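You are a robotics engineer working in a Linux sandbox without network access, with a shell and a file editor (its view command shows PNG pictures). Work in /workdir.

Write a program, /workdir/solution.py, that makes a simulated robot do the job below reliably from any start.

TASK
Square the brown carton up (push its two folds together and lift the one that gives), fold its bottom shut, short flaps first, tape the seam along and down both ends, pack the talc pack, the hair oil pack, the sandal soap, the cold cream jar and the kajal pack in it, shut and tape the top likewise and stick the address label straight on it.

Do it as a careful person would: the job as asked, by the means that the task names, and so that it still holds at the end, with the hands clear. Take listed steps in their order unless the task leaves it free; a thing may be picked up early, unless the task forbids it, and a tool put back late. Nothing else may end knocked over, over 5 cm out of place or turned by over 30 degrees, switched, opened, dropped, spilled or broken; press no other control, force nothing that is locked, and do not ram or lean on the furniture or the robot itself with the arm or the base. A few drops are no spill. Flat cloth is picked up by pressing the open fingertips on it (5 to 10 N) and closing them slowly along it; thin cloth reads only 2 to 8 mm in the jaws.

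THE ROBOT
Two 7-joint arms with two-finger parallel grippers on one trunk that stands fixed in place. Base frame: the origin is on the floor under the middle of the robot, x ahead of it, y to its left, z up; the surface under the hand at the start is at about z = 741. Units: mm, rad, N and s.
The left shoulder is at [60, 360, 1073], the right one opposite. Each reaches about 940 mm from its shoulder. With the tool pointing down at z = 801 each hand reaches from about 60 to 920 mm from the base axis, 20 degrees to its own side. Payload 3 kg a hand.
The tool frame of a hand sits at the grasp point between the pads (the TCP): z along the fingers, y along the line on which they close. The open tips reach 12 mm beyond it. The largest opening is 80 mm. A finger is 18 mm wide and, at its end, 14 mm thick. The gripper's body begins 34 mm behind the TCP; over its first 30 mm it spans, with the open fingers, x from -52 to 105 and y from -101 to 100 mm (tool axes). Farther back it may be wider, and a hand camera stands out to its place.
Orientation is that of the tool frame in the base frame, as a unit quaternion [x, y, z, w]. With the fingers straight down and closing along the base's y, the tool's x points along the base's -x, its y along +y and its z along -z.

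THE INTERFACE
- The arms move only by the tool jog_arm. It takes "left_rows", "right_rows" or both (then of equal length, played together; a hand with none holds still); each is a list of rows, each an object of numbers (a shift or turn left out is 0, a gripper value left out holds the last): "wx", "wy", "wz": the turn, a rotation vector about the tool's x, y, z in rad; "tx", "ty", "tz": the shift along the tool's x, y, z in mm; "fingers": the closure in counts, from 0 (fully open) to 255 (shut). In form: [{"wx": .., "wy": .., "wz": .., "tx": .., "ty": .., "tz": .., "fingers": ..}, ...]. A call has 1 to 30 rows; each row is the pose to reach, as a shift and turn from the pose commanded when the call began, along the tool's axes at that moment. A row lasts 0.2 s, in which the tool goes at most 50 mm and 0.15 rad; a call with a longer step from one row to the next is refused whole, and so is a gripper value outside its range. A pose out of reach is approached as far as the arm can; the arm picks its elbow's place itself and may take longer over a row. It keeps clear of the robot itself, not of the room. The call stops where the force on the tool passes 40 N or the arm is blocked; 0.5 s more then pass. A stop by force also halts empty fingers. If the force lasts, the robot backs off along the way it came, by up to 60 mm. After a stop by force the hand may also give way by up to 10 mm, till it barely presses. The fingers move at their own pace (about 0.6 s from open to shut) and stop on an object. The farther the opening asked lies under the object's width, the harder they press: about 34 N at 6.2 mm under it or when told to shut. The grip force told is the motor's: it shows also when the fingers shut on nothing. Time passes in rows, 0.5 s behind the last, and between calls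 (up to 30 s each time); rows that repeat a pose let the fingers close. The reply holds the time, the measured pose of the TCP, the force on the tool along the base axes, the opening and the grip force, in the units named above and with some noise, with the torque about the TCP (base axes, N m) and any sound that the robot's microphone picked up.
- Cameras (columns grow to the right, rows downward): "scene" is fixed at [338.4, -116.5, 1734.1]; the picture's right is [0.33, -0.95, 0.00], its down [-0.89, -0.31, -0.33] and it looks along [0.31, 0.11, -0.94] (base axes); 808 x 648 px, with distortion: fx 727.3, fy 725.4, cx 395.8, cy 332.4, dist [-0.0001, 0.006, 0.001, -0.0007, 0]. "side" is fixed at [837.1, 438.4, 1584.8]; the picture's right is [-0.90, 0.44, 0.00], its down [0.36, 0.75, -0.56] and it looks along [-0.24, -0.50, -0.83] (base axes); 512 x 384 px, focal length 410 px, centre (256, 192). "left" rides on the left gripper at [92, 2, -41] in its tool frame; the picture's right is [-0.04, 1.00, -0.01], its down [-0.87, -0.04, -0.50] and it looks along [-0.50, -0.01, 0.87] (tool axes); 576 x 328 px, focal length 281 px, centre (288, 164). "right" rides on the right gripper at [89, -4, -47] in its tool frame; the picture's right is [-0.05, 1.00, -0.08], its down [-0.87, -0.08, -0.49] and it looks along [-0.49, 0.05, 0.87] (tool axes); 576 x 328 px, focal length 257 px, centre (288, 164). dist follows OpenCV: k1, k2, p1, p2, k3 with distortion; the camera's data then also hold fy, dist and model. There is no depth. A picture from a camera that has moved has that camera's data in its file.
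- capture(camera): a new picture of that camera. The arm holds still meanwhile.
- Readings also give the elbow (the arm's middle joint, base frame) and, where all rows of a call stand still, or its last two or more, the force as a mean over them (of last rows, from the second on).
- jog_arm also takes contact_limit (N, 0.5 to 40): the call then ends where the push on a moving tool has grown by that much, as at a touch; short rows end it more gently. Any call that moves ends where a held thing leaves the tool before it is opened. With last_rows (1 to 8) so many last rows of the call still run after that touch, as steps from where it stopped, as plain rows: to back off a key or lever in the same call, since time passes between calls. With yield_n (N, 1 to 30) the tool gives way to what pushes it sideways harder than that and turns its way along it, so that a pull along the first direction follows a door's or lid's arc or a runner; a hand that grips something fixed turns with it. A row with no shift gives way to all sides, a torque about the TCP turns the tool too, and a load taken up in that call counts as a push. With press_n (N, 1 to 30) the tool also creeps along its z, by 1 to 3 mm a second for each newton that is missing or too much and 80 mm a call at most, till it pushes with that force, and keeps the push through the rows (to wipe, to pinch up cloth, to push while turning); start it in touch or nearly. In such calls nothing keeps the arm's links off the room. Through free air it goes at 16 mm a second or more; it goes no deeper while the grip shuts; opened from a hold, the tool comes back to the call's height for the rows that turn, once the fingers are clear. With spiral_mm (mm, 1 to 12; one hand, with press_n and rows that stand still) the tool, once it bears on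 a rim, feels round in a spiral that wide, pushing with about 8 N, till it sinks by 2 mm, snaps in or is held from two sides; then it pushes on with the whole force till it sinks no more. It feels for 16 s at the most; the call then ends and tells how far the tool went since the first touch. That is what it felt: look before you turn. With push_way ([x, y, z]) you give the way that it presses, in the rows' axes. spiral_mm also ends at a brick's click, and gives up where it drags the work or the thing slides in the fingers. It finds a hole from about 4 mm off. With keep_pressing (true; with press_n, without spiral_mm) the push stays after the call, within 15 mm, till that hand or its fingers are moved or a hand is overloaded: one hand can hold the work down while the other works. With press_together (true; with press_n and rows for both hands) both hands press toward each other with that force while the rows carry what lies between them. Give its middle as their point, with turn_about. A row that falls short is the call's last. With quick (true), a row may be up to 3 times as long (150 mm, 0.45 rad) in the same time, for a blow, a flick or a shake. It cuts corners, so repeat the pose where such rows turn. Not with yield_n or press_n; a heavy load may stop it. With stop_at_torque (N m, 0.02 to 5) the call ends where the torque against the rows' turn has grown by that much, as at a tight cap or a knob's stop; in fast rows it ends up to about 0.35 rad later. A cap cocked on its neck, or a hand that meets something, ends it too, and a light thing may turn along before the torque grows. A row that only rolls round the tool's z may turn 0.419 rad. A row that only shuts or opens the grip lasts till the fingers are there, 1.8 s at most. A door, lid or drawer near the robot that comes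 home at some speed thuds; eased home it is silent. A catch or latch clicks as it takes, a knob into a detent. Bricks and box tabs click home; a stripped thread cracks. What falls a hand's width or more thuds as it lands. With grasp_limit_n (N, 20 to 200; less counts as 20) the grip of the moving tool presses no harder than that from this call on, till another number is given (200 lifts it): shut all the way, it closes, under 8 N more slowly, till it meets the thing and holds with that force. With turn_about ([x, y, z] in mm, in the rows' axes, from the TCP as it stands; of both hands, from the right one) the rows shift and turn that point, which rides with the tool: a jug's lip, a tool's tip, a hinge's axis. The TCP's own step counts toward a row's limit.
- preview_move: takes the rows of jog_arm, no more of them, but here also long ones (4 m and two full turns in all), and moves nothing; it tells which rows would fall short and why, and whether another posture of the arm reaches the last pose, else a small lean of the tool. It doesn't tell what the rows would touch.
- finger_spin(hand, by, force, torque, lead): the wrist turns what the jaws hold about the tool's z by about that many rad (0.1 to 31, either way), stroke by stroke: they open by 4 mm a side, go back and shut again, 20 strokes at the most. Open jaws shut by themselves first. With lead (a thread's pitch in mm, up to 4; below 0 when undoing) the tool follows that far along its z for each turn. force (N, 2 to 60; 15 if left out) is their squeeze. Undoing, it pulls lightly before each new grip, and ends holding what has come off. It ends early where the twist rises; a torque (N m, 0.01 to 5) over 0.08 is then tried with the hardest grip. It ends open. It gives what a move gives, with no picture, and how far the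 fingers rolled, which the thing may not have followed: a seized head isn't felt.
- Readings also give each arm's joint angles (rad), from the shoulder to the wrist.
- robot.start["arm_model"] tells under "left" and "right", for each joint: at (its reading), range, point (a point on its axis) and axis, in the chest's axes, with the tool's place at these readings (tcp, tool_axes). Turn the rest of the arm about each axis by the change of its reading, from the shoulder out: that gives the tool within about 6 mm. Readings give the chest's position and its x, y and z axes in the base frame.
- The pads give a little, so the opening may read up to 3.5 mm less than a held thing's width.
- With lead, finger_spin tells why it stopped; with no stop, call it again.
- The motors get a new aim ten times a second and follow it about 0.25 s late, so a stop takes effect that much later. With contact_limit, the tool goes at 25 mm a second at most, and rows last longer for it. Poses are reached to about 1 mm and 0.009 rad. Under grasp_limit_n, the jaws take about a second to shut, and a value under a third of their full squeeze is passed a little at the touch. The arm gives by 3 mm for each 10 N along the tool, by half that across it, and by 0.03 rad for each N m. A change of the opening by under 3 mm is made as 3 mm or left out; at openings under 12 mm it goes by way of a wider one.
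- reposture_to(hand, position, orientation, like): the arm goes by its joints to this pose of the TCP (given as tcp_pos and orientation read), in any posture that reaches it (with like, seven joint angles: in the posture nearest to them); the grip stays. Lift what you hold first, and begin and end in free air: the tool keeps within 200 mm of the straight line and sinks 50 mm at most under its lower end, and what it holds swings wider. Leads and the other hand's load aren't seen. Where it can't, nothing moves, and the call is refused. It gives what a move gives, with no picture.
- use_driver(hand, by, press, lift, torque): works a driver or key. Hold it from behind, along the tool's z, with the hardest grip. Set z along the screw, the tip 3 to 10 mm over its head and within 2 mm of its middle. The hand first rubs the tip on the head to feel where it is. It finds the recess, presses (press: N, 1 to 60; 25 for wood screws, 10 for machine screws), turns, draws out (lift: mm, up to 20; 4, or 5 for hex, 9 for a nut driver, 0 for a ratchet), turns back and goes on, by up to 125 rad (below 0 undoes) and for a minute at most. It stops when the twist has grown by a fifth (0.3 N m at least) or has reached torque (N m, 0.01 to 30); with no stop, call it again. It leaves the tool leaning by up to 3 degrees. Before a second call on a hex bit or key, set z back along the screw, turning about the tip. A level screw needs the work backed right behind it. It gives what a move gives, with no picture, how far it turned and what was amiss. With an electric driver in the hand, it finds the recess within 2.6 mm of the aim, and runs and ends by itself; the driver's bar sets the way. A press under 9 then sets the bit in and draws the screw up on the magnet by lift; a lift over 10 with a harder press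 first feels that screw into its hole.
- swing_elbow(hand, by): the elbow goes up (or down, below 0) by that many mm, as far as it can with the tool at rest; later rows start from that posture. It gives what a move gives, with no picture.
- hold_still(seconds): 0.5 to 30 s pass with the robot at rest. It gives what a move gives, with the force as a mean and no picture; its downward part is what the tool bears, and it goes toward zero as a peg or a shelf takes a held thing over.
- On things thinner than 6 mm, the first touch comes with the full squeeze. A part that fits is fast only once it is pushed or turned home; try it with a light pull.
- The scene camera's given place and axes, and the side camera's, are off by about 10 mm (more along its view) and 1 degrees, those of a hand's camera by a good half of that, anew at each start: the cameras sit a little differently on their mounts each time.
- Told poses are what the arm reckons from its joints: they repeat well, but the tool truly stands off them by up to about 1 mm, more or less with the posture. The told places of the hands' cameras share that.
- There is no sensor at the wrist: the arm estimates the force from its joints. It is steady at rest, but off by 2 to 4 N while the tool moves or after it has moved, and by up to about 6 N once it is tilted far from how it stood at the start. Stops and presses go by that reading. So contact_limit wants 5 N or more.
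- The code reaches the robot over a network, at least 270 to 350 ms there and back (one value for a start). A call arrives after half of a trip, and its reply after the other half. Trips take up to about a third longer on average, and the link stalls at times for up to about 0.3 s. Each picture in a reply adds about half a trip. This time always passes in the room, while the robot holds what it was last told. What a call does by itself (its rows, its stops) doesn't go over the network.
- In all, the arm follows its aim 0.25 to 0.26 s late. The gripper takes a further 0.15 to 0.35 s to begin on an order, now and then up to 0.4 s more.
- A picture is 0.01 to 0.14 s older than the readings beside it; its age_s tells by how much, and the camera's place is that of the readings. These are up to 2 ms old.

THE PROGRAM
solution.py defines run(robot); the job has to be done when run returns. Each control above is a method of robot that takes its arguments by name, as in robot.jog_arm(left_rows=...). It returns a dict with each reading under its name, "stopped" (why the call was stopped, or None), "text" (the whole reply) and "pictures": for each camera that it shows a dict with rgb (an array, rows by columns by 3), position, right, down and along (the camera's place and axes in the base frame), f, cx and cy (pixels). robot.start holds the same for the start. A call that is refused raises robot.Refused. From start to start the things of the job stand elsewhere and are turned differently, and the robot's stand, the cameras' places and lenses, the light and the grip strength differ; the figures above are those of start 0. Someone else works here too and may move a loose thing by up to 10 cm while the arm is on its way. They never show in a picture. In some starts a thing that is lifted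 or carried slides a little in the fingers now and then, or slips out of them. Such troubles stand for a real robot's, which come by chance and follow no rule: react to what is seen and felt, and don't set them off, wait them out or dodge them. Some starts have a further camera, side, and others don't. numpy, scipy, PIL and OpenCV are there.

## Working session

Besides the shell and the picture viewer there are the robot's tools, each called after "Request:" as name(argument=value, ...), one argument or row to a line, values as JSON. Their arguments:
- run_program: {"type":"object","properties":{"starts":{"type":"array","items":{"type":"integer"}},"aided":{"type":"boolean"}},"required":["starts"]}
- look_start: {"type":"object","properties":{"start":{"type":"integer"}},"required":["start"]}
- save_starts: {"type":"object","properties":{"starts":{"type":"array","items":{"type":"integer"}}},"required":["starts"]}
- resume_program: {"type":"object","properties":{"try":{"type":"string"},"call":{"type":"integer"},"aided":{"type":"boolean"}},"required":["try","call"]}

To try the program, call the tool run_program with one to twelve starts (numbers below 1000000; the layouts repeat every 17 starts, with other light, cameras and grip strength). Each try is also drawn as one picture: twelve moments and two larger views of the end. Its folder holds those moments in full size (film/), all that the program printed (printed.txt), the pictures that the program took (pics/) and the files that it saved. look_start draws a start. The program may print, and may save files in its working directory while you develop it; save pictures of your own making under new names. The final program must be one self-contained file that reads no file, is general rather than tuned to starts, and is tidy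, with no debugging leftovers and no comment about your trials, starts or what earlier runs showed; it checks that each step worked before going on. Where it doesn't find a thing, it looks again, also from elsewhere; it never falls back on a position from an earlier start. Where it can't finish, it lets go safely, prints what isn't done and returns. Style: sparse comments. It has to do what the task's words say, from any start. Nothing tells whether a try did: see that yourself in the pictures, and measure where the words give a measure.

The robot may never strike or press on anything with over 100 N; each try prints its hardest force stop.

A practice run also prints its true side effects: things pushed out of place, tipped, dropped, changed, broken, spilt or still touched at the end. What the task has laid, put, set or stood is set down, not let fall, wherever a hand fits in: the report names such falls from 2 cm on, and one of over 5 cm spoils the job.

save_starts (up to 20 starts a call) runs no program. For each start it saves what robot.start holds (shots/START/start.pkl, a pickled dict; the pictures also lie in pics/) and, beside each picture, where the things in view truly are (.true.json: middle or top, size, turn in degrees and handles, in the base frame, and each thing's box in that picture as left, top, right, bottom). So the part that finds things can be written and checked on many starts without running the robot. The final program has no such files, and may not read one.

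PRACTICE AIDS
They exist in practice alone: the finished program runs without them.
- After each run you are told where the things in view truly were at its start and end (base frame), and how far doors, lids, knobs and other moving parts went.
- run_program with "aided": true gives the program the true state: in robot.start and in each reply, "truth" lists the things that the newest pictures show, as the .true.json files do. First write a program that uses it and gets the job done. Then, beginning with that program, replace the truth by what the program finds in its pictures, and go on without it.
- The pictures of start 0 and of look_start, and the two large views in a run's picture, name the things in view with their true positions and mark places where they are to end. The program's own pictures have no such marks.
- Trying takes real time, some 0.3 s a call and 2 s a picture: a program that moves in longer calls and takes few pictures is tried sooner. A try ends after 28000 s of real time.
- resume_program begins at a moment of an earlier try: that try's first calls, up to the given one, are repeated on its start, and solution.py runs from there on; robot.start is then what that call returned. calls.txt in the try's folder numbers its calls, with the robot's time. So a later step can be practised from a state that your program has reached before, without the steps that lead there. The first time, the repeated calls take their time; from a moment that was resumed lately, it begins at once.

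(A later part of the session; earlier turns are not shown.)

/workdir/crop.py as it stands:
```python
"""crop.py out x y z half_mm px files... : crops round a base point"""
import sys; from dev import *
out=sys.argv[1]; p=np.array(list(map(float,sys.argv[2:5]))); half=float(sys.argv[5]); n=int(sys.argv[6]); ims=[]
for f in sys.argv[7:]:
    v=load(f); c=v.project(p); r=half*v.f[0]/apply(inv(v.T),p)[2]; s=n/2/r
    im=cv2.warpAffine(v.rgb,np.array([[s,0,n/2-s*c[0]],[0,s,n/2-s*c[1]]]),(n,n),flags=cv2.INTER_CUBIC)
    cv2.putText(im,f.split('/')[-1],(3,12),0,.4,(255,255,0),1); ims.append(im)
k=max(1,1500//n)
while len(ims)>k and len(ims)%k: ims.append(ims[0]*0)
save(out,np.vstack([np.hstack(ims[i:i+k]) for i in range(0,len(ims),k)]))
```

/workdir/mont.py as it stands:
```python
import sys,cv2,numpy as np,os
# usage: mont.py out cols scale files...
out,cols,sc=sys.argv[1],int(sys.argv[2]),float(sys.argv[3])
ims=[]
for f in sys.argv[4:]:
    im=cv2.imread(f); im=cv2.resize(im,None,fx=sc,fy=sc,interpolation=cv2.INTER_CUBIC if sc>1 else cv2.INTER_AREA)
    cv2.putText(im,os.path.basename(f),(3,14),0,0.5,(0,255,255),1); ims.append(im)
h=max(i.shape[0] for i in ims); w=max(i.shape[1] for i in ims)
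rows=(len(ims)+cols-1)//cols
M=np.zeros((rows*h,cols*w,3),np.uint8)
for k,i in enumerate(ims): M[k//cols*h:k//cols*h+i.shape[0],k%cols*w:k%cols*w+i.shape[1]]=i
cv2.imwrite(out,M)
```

Request:
resume_program(
  try="054_start13",
  call=194,
  aided=true,
)

```text
start 13: the program ran to its end; ended at 469 s after 4 calls; force stops 0; side effects: parcel right is still touched; parcel left is still touched; picture: runs/055_start13/film.png
truly, at the start (base frame, mm): brown carton middle [754.0, -189.0, 735.0], turned -78.0 degrees; talc pack middle [846.0, -1.0, 747.0], turned -8.0 degrees; brown carton inside top [713.0, -198.0, 811.0], turned -78.0 degrees; hair oil pack middle [584.0, 14.0, 750.0], turned 125.0 degrees; sandal soap middle [597.0, 115.0, 746.0], turned 62.0 degrees; cold cream jar middle [683.0, 210.0, 751.0], turned -65.0 degrees; kajal pack middle [746.0, -17.0, 742.0], turned -84.0 degrees; address label middle [827.0, 122.0, 808.0], turned -84.0 degrees; brown carton front bottom flap middle [670.0, -207.0, 735.0], turned to 0.0 degrees (shut 90.0, open 0.0); brown carton left bottom flap middle [666.0, -172.0, 741.0], turned to 0.0 degrees (shut 90.0, open 0.0); brown carton back bottom flap middle [701.0, -353.0, 744.0], turned to 0.0 degrees (shut 90.0, open 0.0); brown carton right bottom flap middle [712.0, -387.0, 737.0], turned to -0.0 degrees (shut 90.0, open 0.0); label feeder middle [853.0, 125.0, 770.0], turned -84.0 degrees; brown carton left wall middle [747.0, -155.0, 741.0], turned to 2.0 degrees (shut 90.0, open 0.0); brown carton back wall middle [785.0, -336.0, 744.0], turned to 178.0 degrees (shut 90.0, open 0.0); brown carton left top flap middle [828.0, -138.0, 741.0], turned to 0.0 degrees (shut 90.0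, open 0.0)
truly, at the end (base frame, mm): brown carton middle [584.0, -290.0, 857.0], turned -80.0 degrees; talc pack middle [846.0, -1.0, 747.0], turned -8.0 degrees; brown carton inside top [659.0, -277.0, 899.0], turned -80.0 degrees; hair oil pack middle [584.0, 14.0, 750.0], turned 125.0 degrees; sandal soap middle [597.0, 115.0, 746.0], turned 62.0 degrees; cold cream jar middle [683.0, 210.0, 751.0], turned -65.0 degrees; kajal pack middle [746.0, -17.0, 742.0], turned -84.0 degrees; address label middle [827.0, 122.0, 808.0], turned -84.0 degrees; brown carton right bottom flap middle [675.0, -352.0, 901.0], turned to 89.9 degrees (shut 90.0, open 0.0); brown carton left bottom flap middle [645.0, -208.0, 901.0], turned to 89.9 degrees (shut 90.0, open 0.0); brown carton right wall middle [680.0, -390.0, 857.0], turned to 87.4 degrees (shut 90.0, open 0.0); brown carton left wall middle [640.0, -170.0, 857.0], turned to 87.4 degrees (shut 90.0, open 0.0); brown carton back bottom flap middle [698.0, -276.0, 905.0], turned to 90.2 degrees (shut 90.0, open 0.0); brown carton front bottom flap middle [621.0, -284.0, 905.0], turned to 90.2 degrees (shut 90.0, open 0.0); brown carton back wall middle [736.0, -269.0, 857.0], turned to 92.6 degrees (shut 90.0, open 0.0); brown carton back top flap middle [740.0, -268.0, 770.0], turned to -6.1 degrees (shut 90.0, open 0.0)
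truly, parts that move: brown carton front bottom flap turns from 90 (shut) to 0 (open) degrees: 0 at the start, 0 to 90.3 on the way, 90.2 at the end; brown carton left bottom flap turns from 90 (shut) to 0 (open) degrees: 0 at the start, 0 to 90 on the way, 89.9 at the end; brown carton back bottom flap turns from 90 (shut) to 0 (open) degrees: 0 at the start, 0 to 90.3 on the way, 90.2 at the end; brown carton right bottom flap turns from 90 (shut) to 0 (open) degrees: -0 at the start, -0 to 90 on the way, 89.9 at the end; brown carton left wall turns from 90 (shut) to 0 (open) degrees: 2 at the start, 2 to 87.4 on the way, 87.4 at the end; brown carton back wall turns from 90 (shut) to 0 (open) degrees: 178 at the start, 92.6 to 178 on the way, 92.6 at the end; brown carton left top flap turns from 90 (shut) to 0 (open) degrees: 0 at the start, 0 to 0 on the way, -0 at the end; brown carton back top flap turns from 90 (shut) to 0 (open) degrees: 0.3 at the start, -6.1 to 0.3 on the way, -6.1 at the end
[[  -0.8    0.6    0.   651.8]
 [   0.1    0.1   -1.  -155.6]
 [  -0.6   -0.8   -0.1  943.4]
 [   0.     0.     0.     1. ]] [[  -0.7   -0.6   -0.3  684.8]
 [  -0.3   -0.1    1.  -402.9]
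 [  -0.6    0.8   -0.1  942.2]
 [   0.     0.     0.     1. ]] [0.3, -0.43, 0.34] [-0.18, -0.62, -0.23] .689, 1.827, -1.295]
right_elbow: [320.1, -533.0, 1168.9]
left joints allow a turn about the tool's z of: [2.967, -3.491]
right joints allow a turn about the tool's z of: [3.491, -2.793]
chest position: [-0.2, 0.1, 1073.1]
chest axes: [[1.0, 0.0, 0.0003], [0.0, 1.0, -0.0001], [-0.0003, 0.0001, 1.0]]
```

```bash
cd /workdir && P=runs/055_start13/pics; python3 crop.py v/c.png 660 -280 880 260 600 $(ls $P/*scene.png | tail -1) $(ls $P/*side.png | tail -1); python3 mont.py v/m.png 2 1 $(ls $P/*left.png | tail -1) $(ls $P/*right.png | tail -1); python3 mont.py v/m.png 1 1 v/c.png v/m.png
```

```text
(no output)
```

View /workdir/v/m.png

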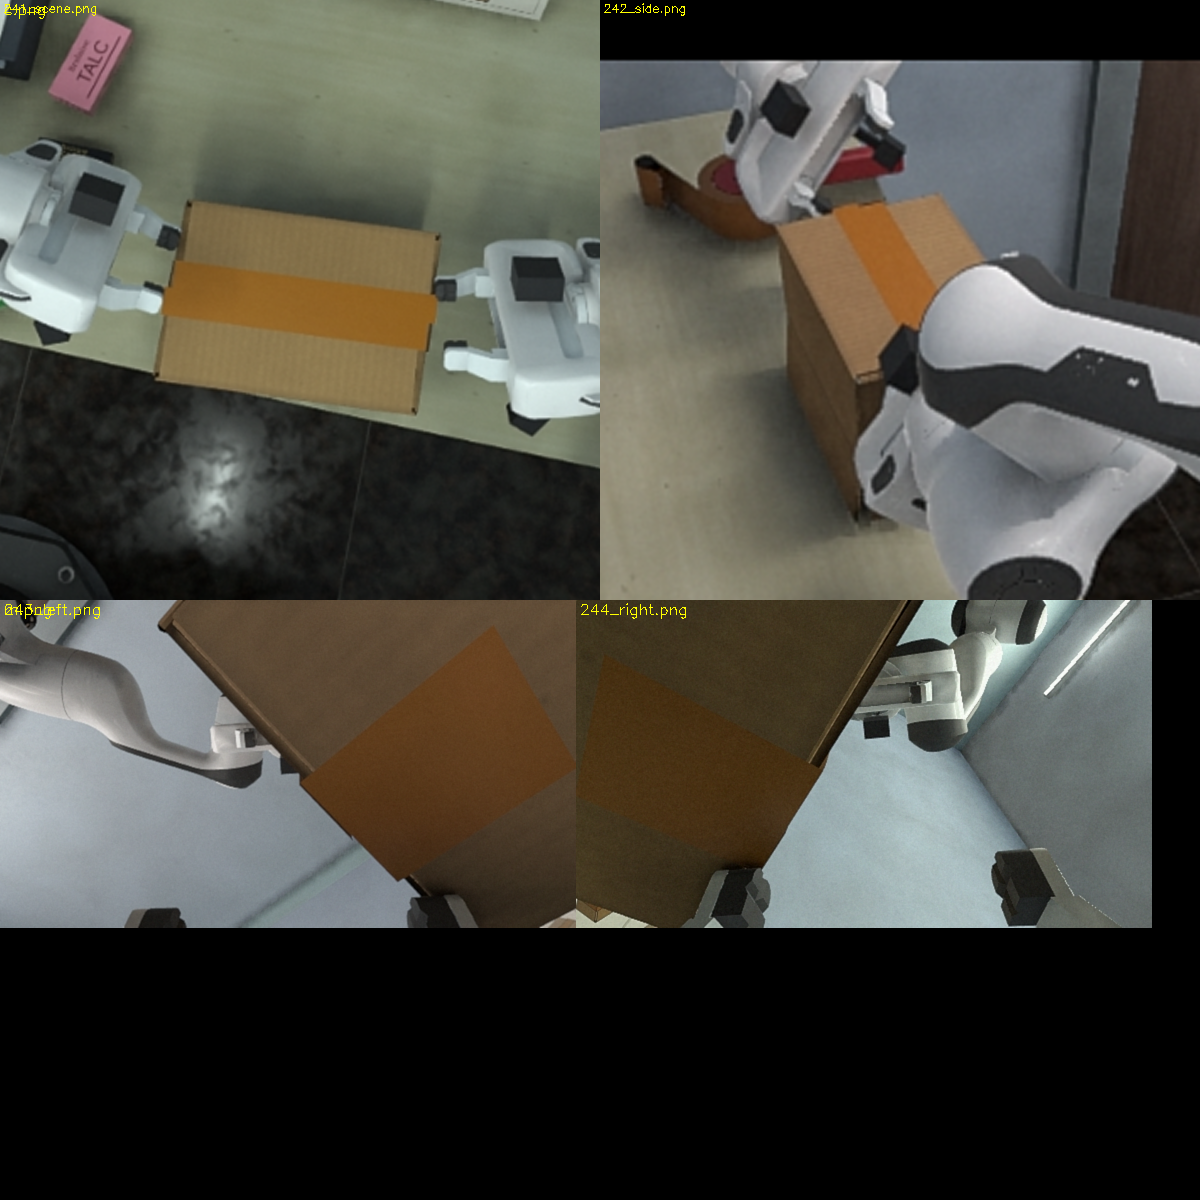

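```bash
cd /workdir && wc -l src/*.py dev.py && cat src/a_base.py src/a_kin.py src/b_arms.py
```

```text
   94 src/a_base.py
   77 src/a_kin.py
  131 src/b_arms.py
   47 src/c_cam.py
  197 src/e_carton.py
  102 src/f_tape.py
  157 dev.py
  805 total
import re

import cv2
import numpy as np
from scipy import ndimage
from scipy.optimize import least_squares
from scipy.spatial.transform import Rotation

HANDS = ("left", "right")
EX, EY, EZ = np.eye(3)
rad, deg = np.radians, np.degrees
SIDES = tuple(zip(HANDS, (1, -1)))
TABLE = 741.0


class Failed(Exception):
    pass


# ---------------------------------------------------------------- geometry

def unit(v):
    v = np.asarray(v, float)
    return v / np.linalg.norm(v)


def sin(angle):
    return np.sin(rad(angle))


def cos(angle):
    return np.cos(rad(angle))


def wrap(angle, period=360.0):
    return (angle + period / 2) % period - period / 2


def heading(v):
    return deg(np.arctan2(v[1], v[0]))


def rot(axis, angle):
    return Rotation.from_rotvec(unit(axis) * rad(angle)).as_matrix()


def pose(p=(0, 0, 0), R=np.eye(3)):
    T = np.eye(4)
    T[:3, :3], T[:3, 3] = R, p
    return T


def inv(T):
    return pose(-T[:3, :3].T @ T[:3, 3], T[:3, :3].T)


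def apply(T, points):
    return np.asarray(points, float) @ T[:3, :3].T + T[:3, 3]


def flat_pose(x, y, z, yaw):
    return pose((x, y, z), rot(EZ, yaw))


def shifted(T, by):
    return pose(T[:3, 3] + np.asarray(by, float), T[:3, :3])


def turn_about(point, axis, angle):
    R = rot(axis, angle)
    return pose(np.asarray(point, float) - R @ point, R)


def aim(z, x):
    """Tool axes with the fingers along z and the camera's side toward x."""
    z = unit(z)
    y = unit(np.cross(z, x))
    return np.column_stack([np.cross(y, z), y, z])


def rotvec(R):
    return Rotation.from_matrix(R).as_rotvec()


def gap(A, B):
    return np.linalg.norm(A[:3, 3] - B[:3, 3]), np.linalg.norm(rotvec(A[:3, :3].T @ B[:3, :3]))


def blend(A, B, s):
    turn = Rotation.from_rotvec(rotvec(A[:3, :3].T @ B[:3, :3]) * s).as_matrix()
    return pose(A[:3, 3] * (1 - s) + B[:3, 3] * s, A[:3, :3] @ turn)


DOWN = aim(-EZ, -EX)


class Chain:
    """One arm's joints, to foresee what it can reach."""

    def __init__(self, model, chest):
        self.zero = np.array(model["at"])
        self.low, self.high = np.array(model["range"]).T
        self.points = apply(chest, model["point"])
        self.axes = np.array([chest[:3, :3] @ unit(a) for a in model["axis"]])
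        self.skew = np.array([np.cross(np.eye(3), a) for a in self.axes])
        self.skew2 = self.skew @ self.skew
        self.tool = chest @ pose(model["tcp"], Rotation.from_matrix(np.array(model["tool_axes"]).T).as_matrix())
        self.shoulder = self.points[0]
        self.low[3] = max(self.low[3], 0.55)

    def forward(self, q):
        d = (q - self.zero)[:, None, None]
        turns = np.eye(3) + np.sin(d) * self.skew + (1 - np.cos(d)) * self.skew2
        R, p = np.eye(3), np.zeros(3)
        points, axes = np.empty((7, 3)), np.empty((7, 3))
        for i in range(7):
            points[i], axes[i] = R @ self.points[i] + p, R @ self.axes[i]
            R = R @ turns[i]
            p = points[i] - R @ self.points[i]
        return pose(p, R) @ self.tool, points, axes

    def solve(self, goal, q, steps=25):
        """Joint angles near q for that pose, and by how many mm they miss it."""
        q = q.copy()
        for k in range(steps + 1):
            T, points, axes = self.forward(q)
            error = np.r_[(goal[:3, 3] - T[:3, 3]) / 300, cv2.Rodrigues(goal[:3, :3] @ T[:3, :3].T)[0][:, 0]]
            miss = 300 * np.linalg.norm(error)
            if k == steps or (miss < 0.5 and k >= 2):
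                return q, miss
            J = np.vstack([np.cross(axes, T[:3, 3] - points).T / 300, axes.T])
            ease = 0.3 * (np.maximum(self.low + 0.5 - q, 0) - np.maximum(q - self.high + 0.5, 0)) * (k < steps - 8)
            for _ in range(2):
                back = J.T @ np.linalg.inv(J @ J.T + 0.002 * np.eye(6))
                dq = back @ error + ease - back @ (J @ ease)
                ended = ((q <= self.low) & (dq < 0)) | ((q >= self.high) & (dq > 0))
                if not ended.any():
                    break
                J[:, ended] = 0
            q = np.clip(q + dq / max(1.0, np.abs(dq).max() / 0.3), self.low, self.high)

    def follow(self, q, poses):
        """The posture at the end of the way, and the least room on it; below 0 if the way fails."""
        room, here = 9.0, self.forward(q)[0]
        for goal in poses:
            d, a = gap(here, goal)
            n = int(max(d / 80, a / 0.3)) + 1
            for i in range(n):
                q, miss = self.solve(blend(here, goal, (i + 1) / n), q)
                if miss > 1.5:
                    return q, -miss
                elbow = self.forward(q)[1][3] - self.shoulder
                room = min(room, np.minimum(q - self.low, self.high - q).min(), (elbow[2] + 90) / 300)
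            here = goal
        return q, room

    def posture(self, poses, near):
        """A posture at the first pose, with the elbow up, from which the others are best followed; and its room."""
        toward = rad(heading(poses[0][:3, 3] - 200 * poses[0][:3, 2] - self.shoulder))
        side = np.sign(self.shoulder[1])
        seeds = [near] + [np.array([toward + side * swing, 0.5, -side * swing, 1.7, q5, 0.9, q7])
                          for swing in (0.0, 0.7) for q5 in (-1.3, 0.0, 1.3) for q7 in (-2.4, 0.8)]
        best = (-np.inf, near, -9.0)
        for seed in seeds:
            q, miss = self.solve(poses[0], seed, 50)
            if miss < 1.0:
                room = self.follow(q, poses)[1]
                score = min(room, 0.5) - 0.02 * np.abs(q - near).sum()
                if score > best[0]:
                    best = (score, q, room)
        return best[1:]


# ---------------------------------------------------------------- arms

class Arms:
    """Moves the tools through poses of the base frame and keeps track of what is commanded."""

    def __init__(self, robot):
        self.robot = robot
        self.last = robot.start
        self.cmd = {h: self.measured(h) for h in HANDS}
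        chest = pose(self.last["chest position"], np.array(self.last["chest axes"]).T)
        self.chain = {h: Chain(self.last["arm_model"][h], chest) for h in HANDS}
        self.high = TABLE + 310
        self.heard = []

    def measured(self, hand):
        return pose(self.last[hand + "_tcp_pos"], Rotation.from_quat(self.last[hand + "_orientation"]).as_matrix())

    def force(self, hand):
        return np.array(self.last[hand + "_force"], float)

    def width(self, hand):
        return self.last[hand + "_grip_width"]

    def joints(self, hand):
        return np.array(self.last[hand + "_joint angles"], float)

    def call(self, control, **args):
        reply = getattr(self.robot, control)(**args)
        self.last = {**self.last, **reply}
        for sounds in re.findall(r"heard: (.*)", reply["text"]):
            self.heard += re.findall(r"\w+", sounds)
        return reply

    def rows(self, hand, poses, openings):
        rows = []
        for T, opening in zip(poses, openings):
            D = inv(self.cmd[hand]) @ T
            row = dict(zip(("tx", "ty", "tz", "wx", "wy", "wz"), map(float, np.r_[D[:3, 3], rotvec(D[:3, :3])])))
            if opening is not None:
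                row["fingers"] = int(round(255 * (1 - np.clip(opening, 0, 80) / 80)))
            rows.append(row)
        return rows

    def move(self, ways, step=45.0, turn=0.14, opening=None, holding=False, **options):
        """ways: a pose or a list of poses for each hand, or a list of such with one pose each.
        opening: one for all, or one for each pose. Returns why the move was stopped, or None."""
        if isinstance(ways, list):
            ways = {h: [w[h] for w in ways] for h in ways[0]}
        ways = {h: [w] if isinstance(w, np.ndarray) else list(w) for h, w in ways.items()}
        legs = max(map(len, ways.values()))
        ways = {h: [self.cmd[h]] + w + w[-1:] * (legs - len(w)) for h, w in ways.items()}
        dense, openings = {h: [] for h in ways}, []
        for k in range(legs):
            spans = [gap(w[k], w[k + 1]) for w in ways.values()]
            n = max(1, int(np.ceil(max(max(d / step, a / turn) for d, a in spans) - 1e-6)))
            openings += [opening[k] if np.ndim(opening) else opening] * n
            for h, w in ways.items():
                dense[h] += [blend(w[k], w[k + 1], (i + 1) / n) for i in range(n)]
        k = 0
        while k < len(openings):
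            part = {h: d[k:k + 30] for h, d in dense.items()}
            reply = self.call("jog_arm", **{h + "_rows": self.rows(h, d, openings[k:]) for h, d in part.items()}, **options)
            why = reply["stopped"] or ("out of reach" if "out of reach" in reply["text"] else None)
            for h, d in part.items():
                self.cmd[h] = d[-1]
                if why or "press_n" in options:
                    self.resync(h)
            row = re.search(r"stopped in row (\d+)", reply["text"])
            if why and (holding or "left the tool" not in reply["text"]):
                return why
            k += int(row.group(1)) if row else 30
        return None

    def resync(self, hand):
        self.cmd[hand] = self.measured(hand)

    def grip(self, hands, opening, **options):
        hands = [hands] if isinstance(hands, str) else hands
        self.move({h: self.cmd[h] for h in hands}, opening=opening, **options)
        return self.width(hands[0])

    def go(self, ways, **options):
        why = self.move(ways, **options)
        if why:
            raise Failed("a move was stopped: " + why)

    def reposture(self, hand, goal, q, depth=0):
        try:
            reply = self.call("reposture_to", hand=hand, position=goal[:3, 3].tolist(), like=q.tolist(),
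                              orientation=Rotation.from_matrix(goal[:3, :3]).as_quat().tolist())
        except self.robot.Refused as refusal:
            if depth > 2:
                raise Failed(f"the {hand} arm finds no way: {refusal}")
            chain, half = self.chain[hand], (self.joints(hand) + q) / 2
            middle = pose((self.cmd[hand][:3, 3] + goal[:3, 3]) / 2 + 40 * EZ, chain.forward(half)[0][:3, :3])
            half = chain.solve(middle, half, 40)[0]
            self.reposture(hand, chain.forward(half)[0], half, depth + 1)
            return self.reposture(hand, goal, q, depth + 1)
        self.cmd[hand] = goal
        if reply["stopped"]:
            self.resync(hand)
            raise Failed("a move was stopped: " + reply["stopped"])

    def above(self, hand, T):
        inward = unit((self.chain[hand].shoulder - T[:3, 3]) * (1, 1, 0))
        rise = max(self.high - T[2, 3], 0.0)
        return shifted(T, rise * (EZ + 0.12 * inward))

    def bring(self, hand, way, opening=None, **options):
        """Takes the hand over everything to above the way's start, in a posture that can follow the way."""
        chain, goal = self.chain[hand], self.above(hand, way[0])
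        if self.cmd[hand][2, 3] < self.high - 1:
            self.go({hand: self.above(hand, self.cmd[hand])}, **options)
        room = chain.follow(self.joints(hand), [goal] + way)[1]
        q, best = chain.posture([goal] + way, self.joints(hand)) if room < 0.3 else (None, room)
        if max(room, best) < 0:
            raise Failed(f"the {hand} hand can't reach {way[0][:3, 3].round()}")
        if room < 0 or room < best - 0.1:
            self.reposture(hand, goal, q)
        self.go({hand: goal}, opening=opening, **options)

    def bring_both(self, ways, opening):
        for hand in HANDS:
            self.bring(hand, [w[hand] for w in ways], opening)
        self.go(ways[0], step=35)

    def rest(self, hand):
        side = 1 if hand == "left" else -1
        self.bring(hand, [pose((430, side * 520, self.high + 20), DOWN)])
```

```bash
cd /workdir && cat src/c_cam.py src/e_carton.py
```

```text
# ---------------------------------------------------------------- cameras

class View:
    def __init__(self, picture, name=""):
        self.name = name
        self.rgb = np.ascontiguousarray(picture["rgb"], np.uint8)
        axes = np.column_stack([picture["right"], picture["down"], picture["along"]])
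        self.T = pose(picture["position"], Rotation.from_matrix(axes).as_matrix())
        self.f = np.array([picture["f"], picture.get("fy") or picture["f"]], float)
        self.c = np.array([picture["cx"], picture["cy"]], float) - 0.5
        dist = picture.get("dist")
        self.dist = np.zeros(5) if dist is None else np.r_[np.asarray(dist, float), np.zeros(5)][:5]
        self.size = self.rgb.shape[1::-1]

    def distort(self, xy):
        k1, k2, p1, p2, k3 = self.dist
        x, y = xy[..., 0], xy[..., 1]
        r2 = np.minimum(x * x + y * y, 3.0)
        k = 1 + r2 * (k1 + r2 * (k2 + r2 * k3))
        return np.stack([x * k + 2 * p1 * x * y + p2 * (r2 + 2 * x * x), y * k + p1 * (r2 + 2 * y * y) + 2 * p2 * x * y], -1)

    def project(self, points):
        q = apply(inv(self.T), points)
        xy = q[..., :2] / np.maximum(q[..., 2:], 1e-3)
        return np.clip((self.distort(xy) if self.dist.any() else xy) * self.f + self.c, -2e4, 2e4)

    def rays(self, pixels):
        seen = (np.asarray(pixels, float) - self.c) / self.f
        xy = seen
        for _ in range(6 if self.dist.any() else 0):
            xy = xy + seen - self.distort(xy)
        return np.concatenate([xy, np.ones_like(xy[..., :1])], -1) @ self.T[:3, :3].T

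    def at_height(self, pixels, z):
        d = self.rays(pixels)
        return self.T[:3, 3] + d * (z - self.T[2, 3]) / d[..., 2:]

    def inside(self, pixels, margin=0):
        return np.all((pixels >= margin) & (pixels <= np.array(self.size) - 1 - margin), -1)

    def plan(self, frame, xs, ys, image=None):
        """The picture as it falls on the xy plane of frame, indexed by x, then y."""
        grid = np.stack([*np.meshgrid(xs, ys, indexing="ij"), np.zeros((len(xs), len(ys)))], -1)
        pixels = self.project(apply(frame, grid)).astype(np.float32)
        return cv2.remap(self.rgb if image is None else image, pixels, None, cv2.INTER_LINEAR), self.inside(pixels)


# ---------------------------------------------------------------- the carton
# A carton's frame lies on the table under its middle, y along its length. Lying, its opening faces along x.

END, SIDE, FLAP = 114.0, 79.0, 76.0
UPRIGHT, INVERTED = 100.0, 174.0


def fences(K, half, z, tilt, roll=0.0, x=0.0):
    """Both hands with their open fingertips against two opposite walls; tilt is from level, for each or both."""
    return {h: K @ pose((x, 0, z), rot(EY, roll)) @ pose((0, s * half, 0), rot(EX, s * t) @ aim(-s * EY, EZ))
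            @ pose((-7, 0, -12)) for (h, s), t in zip(SIDES, np.broadcast_to(tilt, 2))}


def flap_axes(outward, angle):
    """Along a flap from its crease, and out of its outer face; 0 is upright, 90 shut."""
    return EZ * cos(angle) - outward * sin(angle), outward * cos(angle) + EZ * sin(angle)


def tip_reach(R, normal):
    return 9 * abs(normal @ R[:, 0]) + 7 * abs(normal @ R[:, 1])


class Carton:
    def __init__(self, arms, eyes):
        self.arms, self.eyes = arms, eyes
        self.K = None

    def drag(self, goal):
        arms = self.arms
        for attempt in range(7):
            F = self.eyes.flat()
            off = inv(goal) @ F
            if np.linalg.norm(off[:2, 3]) < 12 + 2 * attempt and abs(heading(off[:, 0])) < 4 + attempt:
                return F
            hold = pose((-20, 0, 25), DOWN)
            arms.bring("right", [F @ hold, goal @ hold], 80)
            arms.go({"right": shifted(F @ hold, 12 * EZ)}, step=30)
            arms.move({"right": shifted(F @ hold, -10 * EZ)}, step=3, contact_limit=5)
            arms.move({"right": goal @ inv(F) @ arms.cmd["right"]}, step=8, turn=0.03, press_n=7)
        raise Failed("the flat carton doesn't slide to where both hands reach it")

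    def square(self, F, goal):
        """Pushes the folds together, lifts the right one and leans the walls past square, so that they stay up."""
        arms = self.arms

        def left(F, y, z, lean):
            return F @ pose((0, y, z), rot(EX, -lean) @ aim(-EZ, EY)) @ pose((9, 0, -12))

        def right(F, y, z):
            return F @ pose((0, y, z), rot(EX, 14) @ DOWN) @ pose((0, 30, -12))

        def rising(a, radius=None):
            s = np.interp(a, (25, 68), (0, 1))
            G, radius = blend(F, goal, s), radius or np.interp(a, (25, 45, 100, 120), (142, 146, 146, 150))
            return {"left": left(G, np.interp(a, (25, 45, 68), (177, 182, 186)), floor["left"] + 1 + 5 * s, 4 + 21 * s),
                    "right": right(G, -35 - radius * cos(a), floor["right"] + level + radius * sin(a))}

        def beside(z):
            return {"left": left(F, 196, z, 4), "right": right(F, -196, z + 2)}

        def squeeze():
            return (arms.force("left") - arms.force("right")) @ F[:3, 1] / 2

        floor, level = dict.fromkeys(HANDS, 0.0), 0.0
        arms.bring_both([beside(24), rising(90)], 60)
        arms.go(beside(10), step=5)
        for hand in HANDS:
            if not arms.move({hand: beside(-8)[hand]}, step=1, contact_limit=6):
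                raise Failed("the table isn't felt beside the carton")
            floor[hand] = arms.cmd[hand][2, 3] - beside(0)[hand][2, 3] + 2 * (hand == "right")
            arms.go({hand: shifted(arms.cmd[hand], 2 * EZ)})
        for level in (-0.7, -1.8, 0.4, -2.8):
            arms.go(rising(2), step=2)
            pushed = squeeze()
            if not arms.move([rising(a) for a in (4, 8, 13, 19, 25)], step=2.2) and 6 < squeeze() < pushed + 5:
                break
            arms.go([rising(2), beside(floor["left"] + 1)], step=3)
        else:
            raise Failed("neither fold of the carton gives")
        arms.go([rising(a) for a in range(30, 91, 5)], step=6)
        arms.go({"left": [left(goal, 215, 50, 25), left(goal, 380, 290, 25)]})
        arms.go({"right": [rising(a)["right"] for a in range(95, 131, 5)]}, step=8)
        arms.go({"right": [rising(a, 150)["right"] for a in range(125, 84, -5)]}, step=8)
        arms.go({"right": [rising(72, 152)["right"], rising(68, 200)["right"]]}, step=8)

    def stand(self, K, goal):
        """Rolls the lying carton onto its top flaps."""
        arms = self.arms
        lying = lambda half, z: fences(K, half, z, 12, -45, -4)
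        standing = lambda half, z: fences(goal, half, z, 12, 45, 26)
        arms.bring_both([lying(END + 30, 200), lying(END, 105), standing(END, 128)], 64)
        arms.go(lying(END + 25, 105), step=30)
        arms.go(lying(END - 4, 105), step=4)
        arms.go(lying(END - 4, 180), step=10)
        arms.go([fences(blend(K, goal, s), END - 4, 180, 12, 90 * s - 45, 30 * s - 4) for s in np.linspace(0, 1, 19)], turn=0.03)
        arms.go([standing(END - 4, 140), standing(END - 4, 128)], step=6)
        arms.go([standing(END + 8, 128), standing(END + 40, 150)], step=6)
        self.K = goal

    def shut(self, top, flared):
        """At each end one finger folds and holds the short flap while the other, closing, draws a long flap over it."""
        arms, K = self.arms, self.K @ pose((0, 0, top - 2))

        def hands(short, side, x, long=None, r=50, out=0, up=0):
            poses = {}
            for h, s in SIDES:
                roll, span = (20 if x > 38 else 30), 94
                for _ in range(4):
                    R = rot(EY, -side * roll) @ rot(EX, s * 22) @ aim(-s * EY, EZ)
                    along, face = flap_axes(s * EY, short)
                    tip = (side * x, s * (END - 2 + out), up - 4) + 26 * along \
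                        + face * (2 + tip_reach(R, face) - np.clip(short / 5, 0, 4))
                    if long is not None:
                        along, face = flap_axes(side * EX, long)
                        v = (side * (SIDE - 2), tip[1], 0) + r * along + face * (2 + tip_reach(R, face)) - tip
                        roll, span = deg(np.arctan2(v[2], side * v[0])), min(94, np.linalg.norm(v))
                poses[h] = K @ pose(tip + R[:, 1] * np.sign(R[0, 1]) * side * span / 2, R) @ pose((0, 0, -12))
            return poses, span - 14

        def through(steps, **options):
            arms.go([p for p, _ in steps], opening=[o for _, o in steps], **options)

        strokes = [(40, -36, 24, 44)] * flared + [(15, -3, 54, 50), (-10, 15, 99, 54)]
        first, start = strokes[0][0], -42 if flared else -7
        arms.bring_both([hands(start, -1, first, out=25)[0], hands(105, -1, 15, 54)[0], hands(105, 1, 15, 54)[0]], 80)
        through([hands(f, -1, first) for f in range(start, 106, 7)], step=6)
        for k, (side, (x, g0, g1, r)) in enumerate((side, stroke) for side in (-1, 1) for stroke in strokes):
            if k:
                through([hands(80, side, x + 22, out=45, up=10), hands(80, side, x + 22, up=10),
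                         hands(80, side, x, g0, r, up=10), hands(105, side, x, g0, r)], step=8)
            back = g1 - 63 if g1 > 90 else g0
            through([hands(105, side, x + (g - g0) / 12, g, r) for g in range(g0, g1 + 1, 3)], step=2.5)
            through([hands(105, side, x + (g - g0) / 12, g, r) for g in range(g1, back, -6)], step=5)
            through([hands(80, side, x, back, r, up=8), hands(80, side, x, back, r, out=45, up=8)], step=10)
        straddle = lambda y, z: fences(K, y, z, 22)
        arms.go([straddle(140, 105), straddle(68, 105)], opening=80, step=15)
        angles = (30, 45, 60, 75, 90)
        arms.go([straddle(68, 60 * cos(g) + 17) for g in angles], opening=[min(80, 158 - 120 * sin(g)) for g in angles], step=5)
        arms.go([straddle(68, 95), straddle(END + 30, 95)], step=12)

    def slide(self, goal, top):
        """Slides the shut carton by two opposite corners, each between the fingers of a hand; this also centres it."""
        arms, K = self.arms, self.K

        def hands(K, out, up=0):
            yaw = 0.45 * heading(K[:, 0]) - 11 - heading(K[:, 0])
            corner = pose((SIDE - 25 * cos(yaw), END + 25 * sin(yaw), top - 22 + up), rot(EZ, yaw)) @ pose((0, out, 0))
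            return {h: K @ flat_pose(0, 0, 0, 90 - 90 * s) @ corner @ pose(R=rot(EX, 42 - 6 * s) @ aim(-EY, EZ))
                    @ pose((-7, 0, -12)) for h, s in SIDES}

        arms.bring_both([hands(K, 50, 30), hands(K, 0), hands(goal, 0), hands(goal, 40, 40)], 50)
        arms.go(hands(K, 25), step=10)
        arms.go(hands(K, 0), step=3)
        arms.go([hands(blend(K, goal, s), 0) for s in np.linspace(0, 1, 25)], step=8)
        arms.go([hands(goal, 10), hands(goal, 40, 40)], step=6)
        self.K = goal

    def turn_over(self):
        arms, K = self.arms, self.K

        def hands(half, z, roll):
            tilt = cos(roll) * (18 if abs(roll) > 90 else 26)
            edge = 7 * np.sign(tilt)
            return {h: K @ pose((0, 0, z), rot(EY, roll)) @ pose((0, s * half, edge), rot(EX, s * tilt) @ aim(-s * EY, EZ))
                    @ pose((-edge, 0, -12)) for h, s in SIDES}

        low, held = 108, END - 5
        turning = [hands(held, 205, roll) for roll in range(-180, 1, 5)]
        arms.bring_both([hands(END + 22, 200, -180)] + turning[::6] + [hands(END + 22, INVERTED - low, 0)], 80)
        arms.go(hands(END + 22, low, -180), step=25)
        arms.go(hands(held, low, -180), step=4)
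        arms.go(turning, step=12, turn=0.045)
        arms.go(hands(held, INVERTED - low + 12, 0), step=12)
        arms.go(hands(held, INVERTED - low, 0), step=3)
        arms.go(hands(END + 8, INVERTED - low, 0), step=3)
        arms.go(hands(END + 40, 220, 0), step=30)

    def spread(self, K, half, tilts, bend):
        """Hooks two opposite flaps from inside and bends them outward."""
        arms = self.arms

        def hands(angle, up=0):
            poses = {}
            for (h, s), tilt in zip(SIDES, tilts):
                R = rot(EX, s * tilt) @ aim(-s * EY, -EZ)
                along, face = flap_axes(s * EY, angle)
                behind = 20 * max(sin(90 - tilt + angle), 0)
                tip = (0, s * (half - 2), UPRIGHT - 6 + up) + 56 * along - face * (2 + tip_reach(R, face) + behind)
                poses[h] = K @ pose(tip, R) @ pose((0, 0, -12))
            return poses

        arms.bring_both([hands(10, 60), hands(10), hands(-bend)], 80)
        arms.go(hands(10), step=15)
        arms.go([hands(-f) for f in (*np.linspace(-5, bend, 14), *np.linspace(bend - 6, 12, 7))], step=7)
        arms.go(hands(-12, 80), step=20)
```

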